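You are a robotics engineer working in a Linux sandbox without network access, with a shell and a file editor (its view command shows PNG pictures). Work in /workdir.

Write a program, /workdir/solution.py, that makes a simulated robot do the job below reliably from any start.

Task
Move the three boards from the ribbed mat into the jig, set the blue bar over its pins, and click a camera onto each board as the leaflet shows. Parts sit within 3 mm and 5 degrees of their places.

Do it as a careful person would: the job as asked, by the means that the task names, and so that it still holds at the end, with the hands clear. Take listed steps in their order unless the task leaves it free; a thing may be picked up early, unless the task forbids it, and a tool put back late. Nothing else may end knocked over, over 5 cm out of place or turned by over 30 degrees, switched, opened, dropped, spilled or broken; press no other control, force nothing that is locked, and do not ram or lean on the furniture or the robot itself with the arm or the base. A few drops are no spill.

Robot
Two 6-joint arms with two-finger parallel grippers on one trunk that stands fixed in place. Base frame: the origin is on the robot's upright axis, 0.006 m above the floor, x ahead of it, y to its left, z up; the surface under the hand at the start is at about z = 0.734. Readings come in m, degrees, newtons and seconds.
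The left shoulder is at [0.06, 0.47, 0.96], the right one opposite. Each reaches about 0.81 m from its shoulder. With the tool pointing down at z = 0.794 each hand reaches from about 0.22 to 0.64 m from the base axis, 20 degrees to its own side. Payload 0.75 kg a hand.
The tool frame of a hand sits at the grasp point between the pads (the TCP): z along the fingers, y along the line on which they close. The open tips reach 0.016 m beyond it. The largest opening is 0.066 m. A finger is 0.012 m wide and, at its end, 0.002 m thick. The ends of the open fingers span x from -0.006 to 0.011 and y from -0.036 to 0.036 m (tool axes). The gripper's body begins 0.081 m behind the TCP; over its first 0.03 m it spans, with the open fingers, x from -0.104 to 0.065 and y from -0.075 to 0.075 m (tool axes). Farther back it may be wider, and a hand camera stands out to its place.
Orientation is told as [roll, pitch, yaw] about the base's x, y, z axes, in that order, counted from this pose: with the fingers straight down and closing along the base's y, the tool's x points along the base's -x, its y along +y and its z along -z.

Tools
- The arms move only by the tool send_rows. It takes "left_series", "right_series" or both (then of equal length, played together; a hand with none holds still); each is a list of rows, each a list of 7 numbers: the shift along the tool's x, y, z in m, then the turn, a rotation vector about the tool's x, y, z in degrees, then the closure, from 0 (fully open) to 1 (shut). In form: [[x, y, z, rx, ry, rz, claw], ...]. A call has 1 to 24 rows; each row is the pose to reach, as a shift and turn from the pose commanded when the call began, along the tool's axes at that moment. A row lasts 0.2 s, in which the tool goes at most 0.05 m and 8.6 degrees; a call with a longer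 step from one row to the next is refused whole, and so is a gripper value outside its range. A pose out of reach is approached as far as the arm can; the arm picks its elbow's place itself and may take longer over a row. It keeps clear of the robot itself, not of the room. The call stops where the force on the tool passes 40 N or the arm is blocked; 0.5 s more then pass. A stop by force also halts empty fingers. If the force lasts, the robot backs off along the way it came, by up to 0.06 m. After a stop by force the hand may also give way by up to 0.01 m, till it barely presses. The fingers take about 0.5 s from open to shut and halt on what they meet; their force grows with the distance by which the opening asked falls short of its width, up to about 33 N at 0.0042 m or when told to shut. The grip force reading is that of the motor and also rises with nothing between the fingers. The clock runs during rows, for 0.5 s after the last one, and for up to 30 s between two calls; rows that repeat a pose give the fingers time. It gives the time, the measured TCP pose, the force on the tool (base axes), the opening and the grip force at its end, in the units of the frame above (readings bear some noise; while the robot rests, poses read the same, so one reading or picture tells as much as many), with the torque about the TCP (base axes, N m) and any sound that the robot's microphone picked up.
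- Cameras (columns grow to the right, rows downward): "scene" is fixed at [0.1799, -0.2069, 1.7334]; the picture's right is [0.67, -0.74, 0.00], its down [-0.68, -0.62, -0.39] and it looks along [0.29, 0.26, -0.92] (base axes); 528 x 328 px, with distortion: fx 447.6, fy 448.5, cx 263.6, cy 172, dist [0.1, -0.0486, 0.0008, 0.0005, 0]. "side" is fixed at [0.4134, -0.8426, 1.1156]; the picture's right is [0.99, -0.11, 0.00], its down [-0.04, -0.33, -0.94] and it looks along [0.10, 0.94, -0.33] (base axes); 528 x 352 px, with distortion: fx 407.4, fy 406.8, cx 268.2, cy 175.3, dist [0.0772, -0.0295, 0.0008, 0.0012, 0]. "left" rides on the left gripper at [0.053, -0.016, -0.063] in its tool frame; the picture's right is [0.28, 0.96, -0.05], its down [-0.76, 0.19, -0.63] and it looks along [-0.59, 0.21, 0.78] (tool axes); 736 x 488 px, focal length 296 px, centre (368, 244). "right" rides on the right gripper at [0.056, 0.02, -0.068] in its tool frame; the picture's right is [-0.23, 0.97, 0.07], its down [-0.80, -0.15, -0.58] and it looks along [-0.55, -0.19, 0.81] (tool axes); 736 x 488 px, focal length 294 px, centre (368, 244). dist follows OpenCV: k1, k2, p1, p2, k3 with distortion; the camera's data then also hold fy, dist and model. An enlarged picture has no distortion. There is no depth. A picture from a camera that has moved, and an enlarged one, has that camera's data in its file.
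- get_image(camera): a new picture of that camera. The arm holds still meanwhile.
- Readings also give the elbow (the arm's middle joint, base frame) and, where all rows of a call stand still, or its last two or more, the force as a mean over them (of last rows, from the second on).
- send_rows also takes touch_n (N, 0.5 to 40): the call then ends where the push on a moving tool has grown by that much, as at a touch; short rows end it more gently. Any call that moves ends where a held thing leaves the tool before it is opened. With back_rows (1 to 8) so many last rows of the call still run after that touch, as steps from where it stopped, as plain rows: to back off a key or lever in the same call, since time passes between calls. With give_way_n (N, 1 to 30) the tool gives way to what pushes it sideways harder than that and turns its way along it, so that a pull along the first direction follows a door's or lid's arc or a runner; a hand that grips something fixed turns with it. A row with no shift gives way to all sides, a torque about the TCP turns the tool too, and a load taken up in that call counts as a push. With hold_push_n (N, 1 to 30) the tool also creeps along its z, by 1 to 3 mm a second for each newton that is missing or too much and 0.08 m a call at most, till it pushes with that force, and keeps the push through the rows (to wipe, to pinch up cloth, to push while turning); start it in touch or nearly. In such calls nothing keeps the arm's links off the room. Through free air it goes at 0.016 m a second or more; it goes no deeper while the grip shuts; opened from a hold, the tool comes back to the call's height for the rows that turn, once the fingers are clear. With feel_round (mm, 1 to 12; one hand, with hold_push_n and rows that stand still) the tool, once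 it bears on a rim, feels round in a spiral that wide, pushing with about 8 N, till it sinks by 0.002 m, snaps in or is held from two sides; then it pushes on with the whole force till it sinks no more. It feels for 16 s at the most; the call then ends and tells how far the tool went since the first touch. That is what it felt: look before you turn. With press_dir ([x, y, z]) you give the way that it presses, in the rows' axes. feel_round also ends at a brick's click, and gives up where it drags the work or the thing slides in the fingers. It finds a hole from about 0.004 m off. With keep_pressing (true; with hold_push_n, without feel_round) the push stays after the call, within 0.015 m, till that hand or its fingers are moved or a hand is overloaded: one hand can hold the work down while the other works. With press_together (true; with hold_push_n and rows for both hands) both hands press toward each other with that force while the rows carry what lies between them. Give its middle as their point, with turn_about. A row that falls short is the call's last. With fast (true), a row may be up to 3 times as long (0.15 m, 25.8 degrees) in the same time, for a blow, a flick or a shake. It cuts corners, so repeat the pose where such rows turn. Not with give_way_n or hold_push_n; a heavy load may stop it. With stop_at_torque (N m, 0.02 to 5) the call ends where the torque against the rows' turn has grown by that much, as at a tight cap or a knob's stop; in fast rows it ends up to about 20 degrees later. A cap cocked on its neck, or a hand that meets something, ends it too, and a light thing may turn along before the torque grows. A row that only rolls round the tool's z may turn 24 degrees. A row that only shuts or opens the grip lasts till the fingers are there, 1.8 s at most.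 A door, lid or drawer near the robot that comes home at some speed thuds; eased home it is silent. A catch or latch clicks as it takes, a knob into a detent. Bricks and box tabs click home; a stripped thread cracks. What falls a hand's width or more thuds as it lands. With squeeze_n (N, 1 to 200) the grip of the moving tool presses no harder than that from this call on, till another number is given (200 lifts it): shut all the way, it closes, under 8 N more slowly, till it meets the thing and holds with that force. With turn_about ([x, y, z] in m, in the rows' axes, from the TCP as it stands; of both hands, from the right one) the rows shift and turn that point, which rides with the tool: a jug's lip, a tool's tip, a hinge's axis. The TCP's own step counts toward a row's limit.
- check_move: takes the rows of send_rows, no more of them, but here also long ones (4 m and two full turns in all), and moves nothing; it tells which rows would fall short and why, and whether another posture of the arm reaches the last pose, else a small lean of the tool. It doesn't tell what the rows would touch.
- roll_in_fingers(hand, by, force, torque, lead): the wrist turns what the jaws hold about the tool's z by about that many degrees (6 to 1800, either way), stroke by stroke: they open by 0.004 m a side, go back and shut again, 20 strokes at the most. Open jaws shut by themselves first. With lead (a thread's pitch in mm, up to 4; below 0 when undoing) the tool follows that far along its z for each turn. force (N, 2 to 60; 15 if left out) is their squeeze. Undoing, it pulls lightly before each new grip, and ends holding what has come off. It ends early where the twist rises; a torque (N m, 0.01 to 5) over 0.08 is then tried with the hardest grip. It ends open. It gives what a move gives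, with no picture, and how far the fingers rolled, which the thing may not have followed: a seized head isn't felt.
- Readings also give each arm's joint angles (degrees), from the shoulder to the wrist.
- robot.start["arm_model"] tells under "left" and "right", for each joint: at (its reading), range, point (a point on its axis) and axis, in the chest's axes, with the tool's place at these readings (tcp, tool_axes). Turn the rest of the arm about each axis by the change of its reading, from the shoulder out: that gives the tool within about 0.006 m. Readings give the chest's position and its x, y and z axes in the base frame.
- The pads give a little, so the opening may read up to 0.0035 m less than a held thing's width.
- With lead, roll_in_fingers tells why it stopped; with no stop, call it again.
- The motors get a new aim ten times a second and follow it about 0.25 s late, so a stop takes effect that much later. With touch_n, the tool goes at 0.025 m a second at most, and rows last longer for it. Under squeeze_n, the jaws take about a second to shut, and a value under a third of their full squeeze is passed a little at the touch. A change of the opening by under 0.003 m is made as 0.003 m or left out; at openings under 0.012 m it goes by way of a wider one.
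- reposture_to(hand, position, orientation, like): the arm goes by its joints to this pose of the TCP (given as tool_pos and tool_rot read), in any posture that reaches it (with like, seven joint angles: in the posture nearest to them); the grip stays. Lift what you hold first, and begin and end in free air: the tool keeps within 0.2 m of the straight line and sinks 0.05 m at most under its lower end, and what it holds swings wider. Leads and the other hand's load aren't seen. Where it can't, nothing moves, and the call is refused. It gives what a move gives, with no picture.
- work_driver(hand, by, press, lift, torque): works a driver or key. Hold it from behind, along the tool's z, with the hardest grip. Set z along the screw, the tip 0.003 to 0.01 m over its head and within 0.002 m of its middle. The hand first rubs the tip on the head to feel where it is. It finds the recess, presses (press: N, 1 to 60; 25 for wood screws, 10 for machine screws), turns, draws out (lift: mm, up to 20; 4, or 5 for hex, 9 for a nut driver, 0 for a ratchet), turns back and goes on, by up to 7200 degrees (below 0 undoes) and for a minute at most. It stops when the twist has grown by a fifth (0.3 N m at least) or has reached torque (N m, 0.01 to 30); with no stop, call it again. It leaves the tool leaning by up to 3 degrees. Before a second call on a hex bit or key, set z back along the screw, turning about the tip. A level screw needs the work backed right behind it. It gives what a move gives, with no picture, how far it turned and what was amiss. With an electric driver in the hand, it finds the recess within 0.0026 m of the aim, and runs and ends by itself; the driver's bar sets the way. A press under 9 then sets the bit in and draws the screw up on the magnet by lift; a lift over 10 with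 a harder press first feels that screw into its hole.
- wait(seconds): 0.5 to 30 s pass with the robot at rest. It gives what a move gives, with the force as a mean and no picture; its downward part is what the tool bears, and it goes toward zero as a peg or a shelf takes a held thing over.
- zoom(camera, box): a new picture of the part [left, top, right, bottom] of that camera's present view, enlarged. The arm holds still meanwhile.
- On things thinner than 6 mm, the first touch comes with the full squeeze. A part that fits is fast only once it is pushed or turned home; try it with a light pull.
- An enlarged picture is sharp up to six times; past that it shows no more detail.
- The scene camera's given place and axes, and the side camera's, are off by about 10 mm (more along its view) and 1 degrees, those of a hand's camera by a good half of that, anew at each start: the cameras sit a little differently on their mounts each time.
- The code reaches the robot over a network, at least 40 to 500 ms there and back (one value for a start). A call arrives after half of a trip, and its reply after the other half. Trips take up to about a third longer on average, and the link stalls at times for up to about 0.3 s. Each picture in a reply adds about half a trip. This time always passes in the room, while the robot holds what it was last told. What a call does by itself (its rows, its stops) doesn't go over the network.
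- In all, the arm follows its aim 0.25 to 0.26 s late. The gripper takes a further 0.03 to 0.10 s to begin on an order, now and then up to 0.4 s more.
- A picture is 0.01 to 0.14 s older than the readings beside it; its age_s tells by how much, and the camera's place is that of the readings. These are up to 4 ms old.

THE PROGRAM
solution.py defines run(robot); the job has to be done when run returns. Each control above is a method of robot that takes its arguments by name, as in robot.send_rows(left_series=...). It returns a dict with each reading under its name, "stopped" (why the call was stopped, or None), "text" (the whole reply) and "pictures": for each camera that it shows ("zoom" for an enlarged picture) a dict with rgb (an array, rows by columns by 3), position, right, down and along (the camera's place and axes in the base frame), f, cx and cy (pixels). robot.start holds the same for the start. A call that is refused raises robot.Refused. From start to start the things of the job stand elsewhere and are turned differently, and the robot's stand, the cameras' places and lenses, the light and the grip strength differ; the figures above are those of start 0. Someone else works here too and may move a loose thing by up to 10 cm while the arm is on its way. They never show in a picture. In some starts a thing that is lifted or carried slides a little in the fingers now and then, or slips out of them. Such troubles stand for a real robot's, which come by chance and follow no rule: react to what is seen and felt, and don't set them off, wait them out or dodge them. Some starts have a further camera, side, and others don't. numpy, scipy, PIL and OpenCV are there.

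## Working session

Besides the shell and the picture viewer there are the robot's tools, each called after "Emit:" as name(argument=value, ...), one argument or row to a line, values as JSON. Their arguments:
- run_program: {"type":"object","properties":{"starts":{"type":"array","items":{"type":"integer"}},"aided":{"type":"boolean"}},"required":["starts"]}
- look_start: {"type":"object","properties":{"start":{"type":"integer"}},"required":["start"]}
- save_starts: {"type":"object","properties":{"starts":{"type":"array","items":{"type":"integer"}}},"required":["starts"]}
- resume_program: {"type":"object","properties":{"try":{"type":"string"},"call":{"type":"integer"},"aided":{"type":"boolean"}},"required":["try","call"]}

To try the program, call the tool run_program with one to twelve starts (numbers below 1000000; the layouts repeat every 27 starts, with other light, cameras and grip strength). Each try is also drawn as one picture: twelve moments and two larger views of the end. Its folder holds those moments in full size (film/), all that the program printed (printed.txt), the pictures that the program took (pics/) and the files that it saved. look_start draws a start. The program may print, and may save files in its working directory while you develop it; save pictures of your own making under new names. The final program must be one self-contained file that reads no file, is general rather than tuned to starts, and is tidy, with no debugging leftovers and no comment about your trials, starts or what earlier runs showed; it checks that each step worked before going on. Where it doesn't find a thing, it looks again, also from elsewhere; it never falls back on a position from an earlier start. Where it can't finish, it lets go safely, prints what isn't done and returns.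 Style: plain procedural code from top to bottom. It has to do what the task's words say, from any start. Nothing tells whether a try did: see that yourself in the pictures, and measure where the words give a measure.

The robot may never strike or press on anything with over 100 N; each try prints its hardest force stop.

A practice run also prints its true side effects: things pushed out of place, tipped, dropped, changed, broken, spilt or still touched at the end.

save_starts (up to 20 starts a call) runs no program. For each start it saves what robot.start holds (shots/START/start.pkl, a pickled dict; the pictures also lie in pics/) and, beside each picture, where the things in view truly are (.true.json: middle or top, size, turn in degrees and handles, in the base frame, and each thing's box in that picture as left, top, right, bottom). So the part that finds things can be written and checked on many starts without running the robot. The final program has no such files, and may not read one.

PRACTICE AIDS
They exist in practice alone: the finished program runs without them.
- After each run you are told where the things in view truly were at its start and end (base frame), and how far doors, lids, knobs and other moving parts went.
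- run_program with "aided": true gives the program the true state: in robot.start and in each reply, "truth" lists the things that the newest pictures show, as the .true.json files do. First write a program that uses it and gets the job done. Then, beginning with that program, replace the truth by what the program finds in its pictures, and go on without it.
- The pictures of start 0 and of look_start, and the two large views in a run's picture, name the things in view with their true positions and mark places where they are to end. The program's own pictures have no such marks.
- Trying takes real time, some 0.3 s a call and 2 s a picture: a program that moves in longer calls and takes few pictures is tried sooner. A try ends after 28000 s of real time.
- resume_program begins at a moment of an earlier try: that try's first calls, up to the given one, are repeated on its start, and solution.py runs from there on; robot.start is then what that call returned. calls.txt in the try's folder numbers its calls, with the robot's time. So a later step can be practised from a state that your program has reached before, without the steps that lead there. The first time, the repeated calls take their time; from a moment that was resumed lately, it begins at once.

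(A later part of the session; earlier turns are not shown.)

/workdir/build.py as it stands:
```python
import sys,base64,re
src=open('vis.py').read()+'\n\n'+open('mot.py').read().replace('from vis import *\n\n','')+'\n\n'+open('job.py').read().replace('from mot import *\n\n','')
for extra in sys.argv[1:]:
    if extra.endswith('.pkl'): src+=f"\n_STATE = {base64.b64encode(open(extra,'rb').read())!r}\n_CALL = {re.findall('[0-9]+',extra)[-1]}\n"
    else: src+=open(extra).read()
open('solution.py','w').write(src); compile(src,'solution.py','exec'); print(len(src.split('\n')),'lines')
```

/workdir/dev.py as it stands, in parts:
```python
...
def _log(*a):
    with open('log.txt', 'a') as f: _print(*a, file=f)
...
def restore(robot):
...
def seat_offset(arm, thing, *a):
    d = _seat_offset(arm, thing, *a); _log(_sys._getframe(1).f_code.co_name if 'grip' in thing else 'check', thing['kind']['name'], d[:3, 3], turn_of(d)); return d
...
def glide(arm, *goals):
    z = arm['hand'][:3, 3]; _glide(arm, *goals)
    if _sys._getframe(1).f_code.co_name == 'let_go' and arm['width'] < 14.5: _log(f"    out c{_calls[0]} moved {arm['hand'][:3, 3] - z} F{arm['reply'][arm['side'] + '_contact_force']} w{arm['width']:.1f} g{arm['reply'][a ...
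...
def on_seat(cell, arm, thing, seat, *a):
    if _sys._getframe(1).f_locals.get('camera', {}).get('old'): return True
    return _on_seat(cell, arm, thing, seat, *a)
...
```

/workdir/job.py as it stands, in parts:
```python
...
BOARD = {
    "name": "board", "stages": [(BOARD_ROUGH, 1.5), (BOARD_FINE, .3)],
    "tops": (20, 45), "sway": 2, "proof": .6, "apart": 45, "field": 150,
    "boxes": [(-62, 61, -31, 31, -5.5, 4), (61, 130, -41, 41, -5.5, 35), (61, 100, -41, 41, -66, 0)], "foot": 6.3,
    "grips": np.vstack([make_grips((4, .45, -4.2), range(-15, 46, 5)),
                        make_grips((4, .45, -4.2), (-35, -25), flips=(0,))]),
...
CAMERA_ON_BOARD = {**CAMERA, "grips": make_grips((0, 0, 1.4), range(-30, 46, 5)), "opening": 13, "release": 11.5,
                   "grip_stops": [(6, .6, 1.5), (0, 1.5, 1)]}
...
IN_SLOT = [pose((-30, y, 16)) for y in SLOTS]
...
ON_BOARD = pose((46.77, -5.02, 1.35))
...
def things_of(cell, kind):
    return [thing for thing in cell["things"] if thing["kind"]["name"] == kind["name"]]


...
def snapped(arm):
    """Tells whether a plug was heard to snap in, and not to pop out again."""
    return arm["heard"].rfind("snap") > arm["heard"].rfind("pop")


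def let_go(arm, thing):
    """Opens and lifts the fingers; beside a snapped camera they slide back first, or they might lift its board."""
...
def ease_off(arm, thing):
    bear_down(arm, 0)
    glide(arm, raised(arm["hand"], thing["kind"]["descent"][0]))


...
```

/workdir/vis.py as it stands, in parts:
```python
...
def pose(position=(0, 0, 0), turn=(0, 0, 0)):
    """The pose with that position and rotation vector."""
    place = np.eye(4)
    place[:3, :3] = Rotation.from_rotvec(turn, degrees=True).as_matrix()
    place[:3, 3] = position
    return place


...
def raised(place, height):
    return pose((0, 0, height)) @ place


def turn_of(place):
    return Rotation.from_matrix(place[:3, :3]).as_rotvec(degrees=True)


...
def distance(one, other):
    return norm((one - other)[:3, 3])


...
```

Emit:
resume_program(
  try="105_start213",
  call=336,
)

```text
start 213: the program ran to its end; ended at 779 s after 34 calls; force stops 0; side effects: none; picture: runs/115_start213/film.png
truly, at the start (base frame, m): terminal board middle [0.527, 0.359, 0.752], turned 95.0 degrees; terminal board middle [0.563, 0.25, 0.752], turned 99.0 degrees; terminal board middle [0.544, 0.154, 0.752], turned -71.0 degrees; hold-down bar middle [0.38, -0.06, 0.741], turned -93.0 degrees; scanner camera module middle [0.461, -0.276, 0.75], turned -137.0 degrees; scanner camera module middle [0.422, -0.308, 0.75], turned -141.0 degrees; scanner camera module middle [0.495, -0.311, 0.75], turned 38.0 degrees; scanner camera module middle [0.456, -0.347, 0.75], turned -153.0 degrees; second receipt printer middle [0.468, 0.236, 0.757], turned to -12.9 degrees (shut 0.0, open 40.0); module rest middle [0.459, -0.31, 0.74], turned -138.0 degrees; first receipt printer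 middle [0.431, 0.351, 0.757], turned to -12.9 degrees (shut 0.0, open 40.0); third receipt printer middle [0.633, 0.184, 0.764], turned to 0.0 degrees (shut 0.0, open 40.0); ribbed foam mat middle [0.584, 0.256, 0.739], turned -86.0 degrees
truly, at the end (base frame, m): terminal board middle [0.569, -0.08, 0.756], turned -86.0 degrees; terminal board middle [0.575, -0.172, 0.756], turned -86.0 degrees; terminal board middle [0.561, 0.012, 0.756], turned -85.0 degrees; hold-down bar middle [0.52, -0.083, 0.766], turned -85.0 degrees; scanner camera module middle [0.461, -0.276, 0.75], turned -137.0 degrees; scanner camera module middle [0.422, -0.308, 0.75], turned -141.0 degrees; scanner camera module middle [0.495, -0.311, 0.75], turned 38.0 degrees; scanner camera module middle [0.601, 0.008, 0.761], turned -88.0 degrees; third receipt printer middle [0.654, 0.025, 0.768], turned to -0.0 degrees (shut 0.0, open 40.0); first receipt printer middle [0.663, -0.075, 0.768], turned to -0.0 degrees (shut 0.0, open 40.0); second receipt printer middle [0.67, -0.166, 0.768], turned to -0.0 degrees (shut 0.0, open 40.0); ribbed foam mat middle [0.586, 0.256, 0.739], turned -86.0 degrees; camera leaflet middle [0.831, -0.102, 0.865], turned -84.0 degrees; carton of card readers middle [0.812, 0.242, 0.815], turned -53.0 degrees; carton of shield cans middle [0.81, 0.245, 0.76], turned -48.0 degrees; module rest middle [0.459, -0.31, 0.74], turned -138.0 degrees
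truly, parts that move: second receipt printer turns from 0 (shut) to 40 (open) degrees: -12.9 at the start, -12.9 to -0 on the way, -0 at the end; first receipt printer turns from 0 (shut) to 40 (open) degrees: -12.9 at the start, -12.9 to -0 on the way, -0 at the end; third receipt printer turns from 0 (shut) to 40 (open) degrees: 0 at the start, 0 to 0 on the way, -0 at the end
real 61 cpu 7
```

```bash
cd /workdir && grep -v "^  #" $(ls -d runs/* | tail -1)/log.txt | cut -c1-120
```

```text
bring_over camera [-41.    6.2  75.5] [ -4.3 -11.5  -4.5]
bring_over camera [-6.4  5.7 23.8] [-8.4 -7.  -0.9]
bring_over camera [-2.8  1.6 14.3] [-9.  -7.8 -1.3]
tilt [-9.1 -7.9 -1. ] gripforce 31.0 corner [-1.4 -0.  -0.1]
    nudge c349 [ 3.  -1.2 -7.3] miss [ 0.4 -0.2  1. ] spare [4.] F[-0.3, -1.1, 1.2] w7.2
hover camera [ 0.4 -0.1  7.9] [-10.3  -9.3  -0.9]
    nudge c352 [-0.4 -0.  -8.4] miss [ 0.3 -0.3  3.8] spare [3.4] F[-0.3, -0.2, 2.1] w7.2
    press c353 2 moved [ 0.2 -0.3 -0.4] F[3.5, -2.6, 4.7] q[79.4 31.1] w7.2
press_home camera [ 0.4 -1.   3.2] [-10.5  -9.5  -1.5]
    press c356 8 moved [-0.8  0.6 -2.3] F[-0.7, 1.2, 10.6] q[79.3 31.7] w7.2
_run camera [ 0.1 -0.8  1.3] [-10.7  -7.7  -1.6]
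    press c359 13 moved [-0.3 -0.1 -0.4] F[2.1, -1.1, 16.5] q[79.2 32. ] w7.2
_run camera [-0.1 -0.7  0.9] [-10.3  -6.7  -2.1]
    press c362 18 moved [-0.2 -0.  -0.2] F[3.2, -3.1, 19.0] q[79.1 32.4] w7.2
_run camera [-0.2 -0.7  0.7] [-10.   -5.5  -2.6]
    loosen c366 moved [1.  0.1 1.4] F[2.3, -2.6, -0.4] w11.2 g0.0
    out c367 moved [-0.7  0.8 29.1] F[4.5, -4.3, -2.5] w11.2 g0.0
check camera [-0.2  0.   1.2] [-0.1  0.1 -2.9]
```

```bash
cd /workdir; cat > x_pop.py <<'E'


def _run(robot):
    cell = restore(robot)
    camera = next(t for t in cell["things"] if "grip" in t); arm = cell["arms"][camera["side"]]; jig = cell["jig"]
    board = next(b for b in things_of(cell, BOARD) if distance(b["seat"], IN_SLOT[0]) < 9)
    seat = board["seat"] @ ON_BOARD
    camera["kind"] = CAMERA_ON_BOARD
    def st(label):
        _log(f"{label} c{_calls[0]} snapped {snapped(arm)} F{arm['reply'][arm['side'] + '_contact_force']} M{arm['reply'][arm['side'] + '_moment']} w{arm['width']:.1f} hand {(arm['hand'] - h0)[:3, 3]} {turn_of(arm['hand'] @ inv(h0))}")
        try: seat_offset(arm, camera, jig, seat, 4)
        except Mishap as m: _log(m)
    h0 = arm["hand"]
    seat_offset(arm, camera, jig, seat, 8)
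    p0, g0 = camera["place"], camera["grip"]
    for roll in (-6, -12, -18, -24, -30):
        glide(arm, p0 @ pose((0, 4, -2), (roll, 0, 0)) @ pose((0, -4, 0)) @ g0); st(f"roll {roll}")
        if not snapped(arm): break
    if not snapped(arm):
        ease_off(arm, camera); st("lifted")
    else:
        glide(arm, raised(h0, -1)); st("back")
        for yaw in (5, 10, 15):
            glide(arm, p0 @ pose((-6.6, 0, -2), (0, 0, yaw)) @ pose((6.6, 0, 0), (-yaw / 2.2, 0, 0)) @ g0); st(f"yaw {yaw}")
        let_go(arm, camera); on_seat(cell, arm, camera, seat, 25); on_seat(cell, arm, board, board["seat"])
E
python build.py dev.py keep/105_start213/state752.pkl x_pop.py
```

```text
1691 lines
```

Emit:
resume_program(
  try="105_start213",
  call=752,
)

```text
start 213: the program ran to its end; ended at 1591 s after 10 calls; force stops 0; side effects: cam module d is still touched; picture: runs/116_start213/film.png
truly, at the start (base frame, m): terminal board middle [0.527, 0.359, 0.752], turned 95.0 degrees; terminal board middle [0.563, 0.25, 0.752], turned 99.0 degrees; terminal board middle [0.544, 0.154, 0.752], turned -71.0 degrees; hold-down bar middle [0.38, -0.06, 0.741], turned -93.0 degrees; scanner camera module middle [0.461, -0.276, 0.75], turned -137.0 degrees; scanner camera module middle [0.422, -0.308, 0.75], turned -141.0 degrees; scanner camera module middle [0.495, -0.311, 0.75], turned 38.0 degrees; scanner camera module middle [0.456, -0.347, 0.75], turned -153.0 degrees; second receipt printer middle [0.468, 0.236, 0.757], turned to -12.9 degrees (shut 0.0, open 40.0); module rest middle [0.459, -0.31, 0.74], turned -138.0 degrees; first receipt printer middle [0.431, 0.351, 0.757], turned to -12.9 degrees (shut 0.0, open 40.0);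 third receipt printer middle [0.633, 0.184, 0.764], turned to 0.0 degrees (shut 0.0, open 40.0); ribbed foam mat middle [0.584, 0.256, 0.739], turned -86.0 degrees
truly, at the end (base frame, m): terminal board middle [0.569, -0.08, 0.756], turned -86.0 degrees; terminal board middle [0.575, -0.172, 0.756], turned -86.0 degrees; terminal board middle [0.561, 0.012, 0.756], turned -85.0 degrees; hold-down bar middle [0.52, -0.083, 0.766], turned -85.0 degrees; scanner camera module middle [0.461, -0.276, 0.75], turned -137.0 degrees; scanner camera module middle [0.422, -0.308, 0.75], turned -141.0 degrees; scanner camera module middle [0.495, -0.311, 0.75], turned 38.0 degrees; scanner camera module middle [0.601, 0.007, 0.76], turned -101.0 degrees; third receipt printer middle [0.654, 0.024, 0.768], turned to -0.0 degrees (shut 0.0, open 40.0); first receipt printer middle [0.663, -0.075, 0.768], turned to -0.0 degrees (shut 0.0, open 40.0); second receipt printer middle [0.67, -0.166, 0.768], turned to -0.0 degrees (shut 0.0, open 40.0); ribbed foam mat middle [0.586, 0.256, 0.739], turned -86.0 degrees; camera leaflet middle [0.831, -0.102, 0.865], turned -84.0 degrees; carton of shield cans middle [0.81, 0.245, 0.76], turned -48.0 degrees; carton of card readers middle [0.812, 0.242, 0.815], turned -53.0 degrees; module rest middle [0.459, -0.31, 0.74], turned -138.0 degrees
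truly, parts that move: second receipt printer turns from 0 (shut) to 40 (open) degrees: -12.9 at the start, -12.9 to -0 on the way, -0 at the end; first receipt printer turns from 0 (shut) to 40 (open) degrees: -12.9 at the start, -12.9 to -0 on the way, -0 at the end; third receipt printer turns from 0 (shut) to 40 (open) degrees: 0 at the start, 0 to 0 on the way, -0 at the end
        ~~~~~^^^^^^^^^^^^^^^^
  File "solution.py", line 472, in send
    raise Mishap(f"the {arm['side']} arm was stopped: {arm['reply']['stopped']}")
<run_path>.Mishap: the left arm was stopped: stopped in row 4 (left hand): the held thing left the tool; the commanded pose is now the measured one

real 14 cpu 2
```

```bash
cd /workdir && grep -v "^  #" $(ls -d runs/* | tail -1)/log.txt | cut -c1-150
```

```text
_run camera [ 0.6 -2.   0.2] [ -4.1   1.1 -14.9]
roll -6 c756 snapped True F[0.9, -2.0, 0.1] M[0.15, -0.02, 0.0] w7.2 hand [0.5 1.3 0.9] [-5.8  0.7  0.3]
st camera [ 0.5 -2.   0.4] [ -9.1   1.3 -15.2]
roll -12 c759 snapped True F[-3.6, 3.5, 3.0] M[0.2, 0.0, 0.04] w7.2 hand [1.3 2.  1.9] [-11.8   1.5   0.8]
st camera [ 0.4 -2.5  0.6] [-14.9   1.1 -17.3]
    !! 762 [] stopped in row 4 (left hand): the held thing left the tool; the commanded pose is now the measured one
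Traceback (most recent call last):
  File "solution.py", line 1616, in run
    try: _run(_Robot(robot))
         ~~~~^^^^^^^^^^^^^^^
  File "solution.py", line 1682, in _run
    glide(arm, p0 @ pose((0, 4, -2), (roll, 0, 0)) @ pose((0, -4, 0)) @ g0); st(f"roll {roll}")
    ~~~~~^^^^^^^^^^^^^^^^^^^^^^^^^^^^^^^^^^^^^^^^^^^^^^^^^^^^^^^^^^^^^^^^^^
  File "solution.py", line 1642, in glide
    z = arm['hand'][:3, 3]; _glide(arm, *goals)
                            ~~~~~~^^^^^^^^^^^^^
  File "solution.py", line 496, in glide
    drive(arm, joints_for(arm["side"], np.array(hands)), 12)
    ~~~~~^^^^^^^^^^^^^^^^^^^^^^^^^^^^^^^^^^^^^^^^^^^^^^^^^^^
  File "solution.py", line 1554, in drive
    _drive(arm, angles, step, free); m.update(q1=joints_now(arm), aim1=arm['aim']); _moves.append(m); _pickle.dump(_moves, open('moves.pkl', 'wb'))
    ~~~~~~^^^^^^^^^^^^^^^^^^^^^^^^^
  File "solution.py", line 485, in drive
    send(arm, aims[1:] + aims[-1:] * 3)
    ~~~~^^^^^^^^^^^^^^^^^^^^^^^^^^^^^^^
  File "solution.py", line 1660, in send
    try: _send(arm, aims, **o)
         ~~~~~^^^^^^^^^^^^^^^^
  File "solution.py", line 472, in send
    raise Mishap(f"the {arm['side']} arm was stopped: {arm['reply']['stopped']}")
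<run_path>.Mishap: the left arm was stopped: stopped in row 4 (left hand): the held thing left the tool; the commanded pose is now the measured one
```

```bash
cd /workdir && sed -i 's/for roll in (-6, -12, -18, -24, -30):/for roll in ():/' x_pop.py && python build.py dev.py keep/105_start213/state752.pkl x_pop.py
```

```text
1691 lines
```

Emit:
resume_program(
  try="105_start213",
  call=752,
)

```text
start 213: the program ran to its end; ended at 1593 s after 14 calls; force stops 0; side effects: none; picture: runs/117_start213/film.png
truly, at the start (base frame, m): terminal board middle [0.527, 0.359, 0.752], turned 95.0 degrees; terminal board middle [0.563, 0.25, 0.752], turned 99.0 degrees; terminal board middle [0.544, 0.154, 0.752], turned -71.0 degrees; hold-down bar middle [0.38, -0.06, 0.741], turned -93.0 degrees; scanner camera module middle [0.461, -0.276, 0.75], turned -137.0 degrees; scanner camera module middle [0.422, -0.308, 0.75], turned -141.0 degrees; scanner camera module middle [0.495, -0.311, 0.75], turned 38.0 degrees; scanner camera module middle [0.456, -0.347, 0.75], turned -153.0 degrees; second receipt printer middle [0.468, 0.236, 0.757], turned to -12.9 degrees (shut 0.0, open 40.0); module rest middle [0.459, -0.31, 0.74], turned -138.0 degrees; first receipt printer middle [0.431, 0.351, 0.757], turned to -12.9 degrees (shut 0.0, open 40.0); third receipt printer middle [0.633, 0.184, 0.764], turned to 0.0 degrees (shut 0.0, open 40.0); ribbed foam mat middle [0.584, 0.256, 0.739], turned -86.0 degrees
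truly, at the end (base frame, m): terminal board middle [0.569, -0.08, 0.756], turned -86.0 degrees; terminal board middle [0.575, -0.172, 0.756], turned -86.0 degrees; terminal board middle [0.561, 0.012, 0.756], turned -86.0 degrees; hold-down bar middle [0.52, -0.083, 0.766], turned -85.0 degrees; scanner camera module middle [0.461, -0.276, 0.75], turned -137.0 degrees; scanner camera module middle [0.422, -0.308, 0.75], turned -141.0 degrees; scanner camera module middle [0.495, -0.311, 0.75], turned 38.0 degrees; scanner camera module middle [0.601, 0.007, 0.76], turned -101.0 degrees; third receipt printer middle [0.654, 0.023, 0.768], turned to 0.0 degrees (shut 0.0, open 40.0); first receipt printer middle [0.663, -0.075, 0.768], turned to -0.0 degrees (shut 0.0, open 40.0); second receipt printer middle [0.67, -0.166, 0.768], turned to -0.0 degrees (shut 0.0, open 40.0); camera leaflet middle [0.831, -0.102, 0.865], turned -84.0 degrees; ribbed foam mat middle [0.586, 0.256, 0.739], turned -86.0 degrees; carton of card readers middle [0.812, 0.242, 0.815], turned -53.0 degrees; carton of shield cans middle [0.81, 0.245, 0.76], turned -48.0 degrees; module rest middle [0.459, -0.31, 0.74], turned -138.0 degrees
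truly, parts that move: second receipt printer turns from 0 (shut) to 40 (open) degrees: -12.9 at the start, -12.9 to -0 on the way, -0 at the end; first receipt printer turns from 0 (shut) to 40 (open) degrees: -12.9 at the start, -12.9 to -0 on the way, -0 at the end; third receipt printer turns from 0 (shut) to 40 (open) degrees: 0 at the start, 0 to 0 on the way, 0 at the end
        ~~~~~^^^^^^^^^^^^^^^^
  File "solution.py", line 472, in send
    raise Mishap(f"the {arm['side']} arm was stopped: {arm['reply']['stopped']}")
<run_path>.Mishap: the left arm was stopped: stopped in row 3 (left hand): the held thing left the tool; the commanded pose is now the measured one

real 17 cpu 3
```

```bash
cd /workdir && grep -v "^  #" $(ls -d runs/* | tail -1)/log.txt | cut -c1-150 | head -20
```

```text
_run camera [ 0.6 -2.   0.2] [ -4.1   1.1 -14.9]
back c756 snapped True F[-11.2, 10.1, 7.4] M[0.12, 0.11, -0.06] w7.2 hand [ 0.   0.1 -0.2] [-0.1 -0.1  0.2]
st camera [ 0.6 -2.   0. ] [ -3.8   1.5 -14.5]
yaw 5 c759 snapped True F[-7.1, 8.0, 4.9] M[0.13, -0.05, -0.12] w7.2 hand [-0.2  0.7 -0.7] [-1.7  0.7  4.4]
st camera [ 0.6 -1.6  0.2] [ -5.4   1.7 -11.1]
yaw 10 c762 snapped True F[-7.5, 8.3, 5.0] M[0.09, -0.02, -0.16] w7.2 hand [-0.1  0.5 -1.7] [-3.8  1.8  9.8]
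st camera [ 0.7 -1.3  0. ] [-6.3  1.5 -8.4]
    !! 766 [] stopped in row 3 (left hand): the held thing left the tool; the commanded pose is now the measured one
Traceback (most recent call last):
  File "solution.py", line 1616, in run
    try: _run(_Robot(robot))
         ~~~~^^^^^^^^^^^^^^^
  File "solution.py", line 1689, in _run
    glide(arm, p0 @ pose((-6.6, 0, -2), (0, 0, yaw)) @ pose((6.6, 0, 0), (-yaw / 2.2, 0, 0)) @ g0); st(f"yaw {yaw}")
    ~~~~~^^^^^^^^^^^^^^^^^^^^^^^^^^^^^^^^^^^^^^^^^^^^^^^^^^^^^^^^^^^^^^^^^^^^^^^^^^^^^^^^^^^^^^^^^
  File "solution.py", line 1642, in glide
    z = arm['hand'][:3, 3]; _glide(arm, *goals)
                            ~~~~~~^^^^^^^^^^^^^
  File "solution.py", line 496, in glide
    drive(arm, joints_for(arm["side"], np.array(hands)), 12)
```

```bash
cd /workdir && ls
```

```text
__pycache__
ba.py
ba_board.py
board1.pkl
board2.pkl
boardC.pkl
boardC2.pkl
board_ref.png
brief.sh
build.py
dbg.py
dev.py
dry.py
ed.py
feas.py
feas2.py
fit_board.py
fit_fing.py
fit_jig.py
fit_mod.py
jig0.pkl
jig1.pkl
jigs.pkl
job.py
job_031.py
job_084.py
job_098.py
job_099.py
job_104.py
job_105.py
job_110.py
job_old.py
keep
kp.sh
lg.sh
lib.py
lint.py
mod1.pkl
mont.py
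mot.py
mot_084.py
mot_099.py
mot_104.py
mot_105.py
mv.py
ov.py
pf2.py
pfit.py
pic.py
pics
places.pkl
redo.py
rel.py
runs
seed.py
shots
sm.py
solution.py
start0
stats.py
t.py
t1.py
t2.py
t3.py
t_back.py
t_s.py
v
vis.py
vis_084.py
vis_099.py
vis_104.py
vis_105.py
x.py
x_air.py
x_back.py
x_lay.py
x_mix.py
x_poke.py
x_pop.py
x_rel.py
x_roll.py
x_see.py
x_setup.py
x_slip.py
x_twist.py
x_work.py
```

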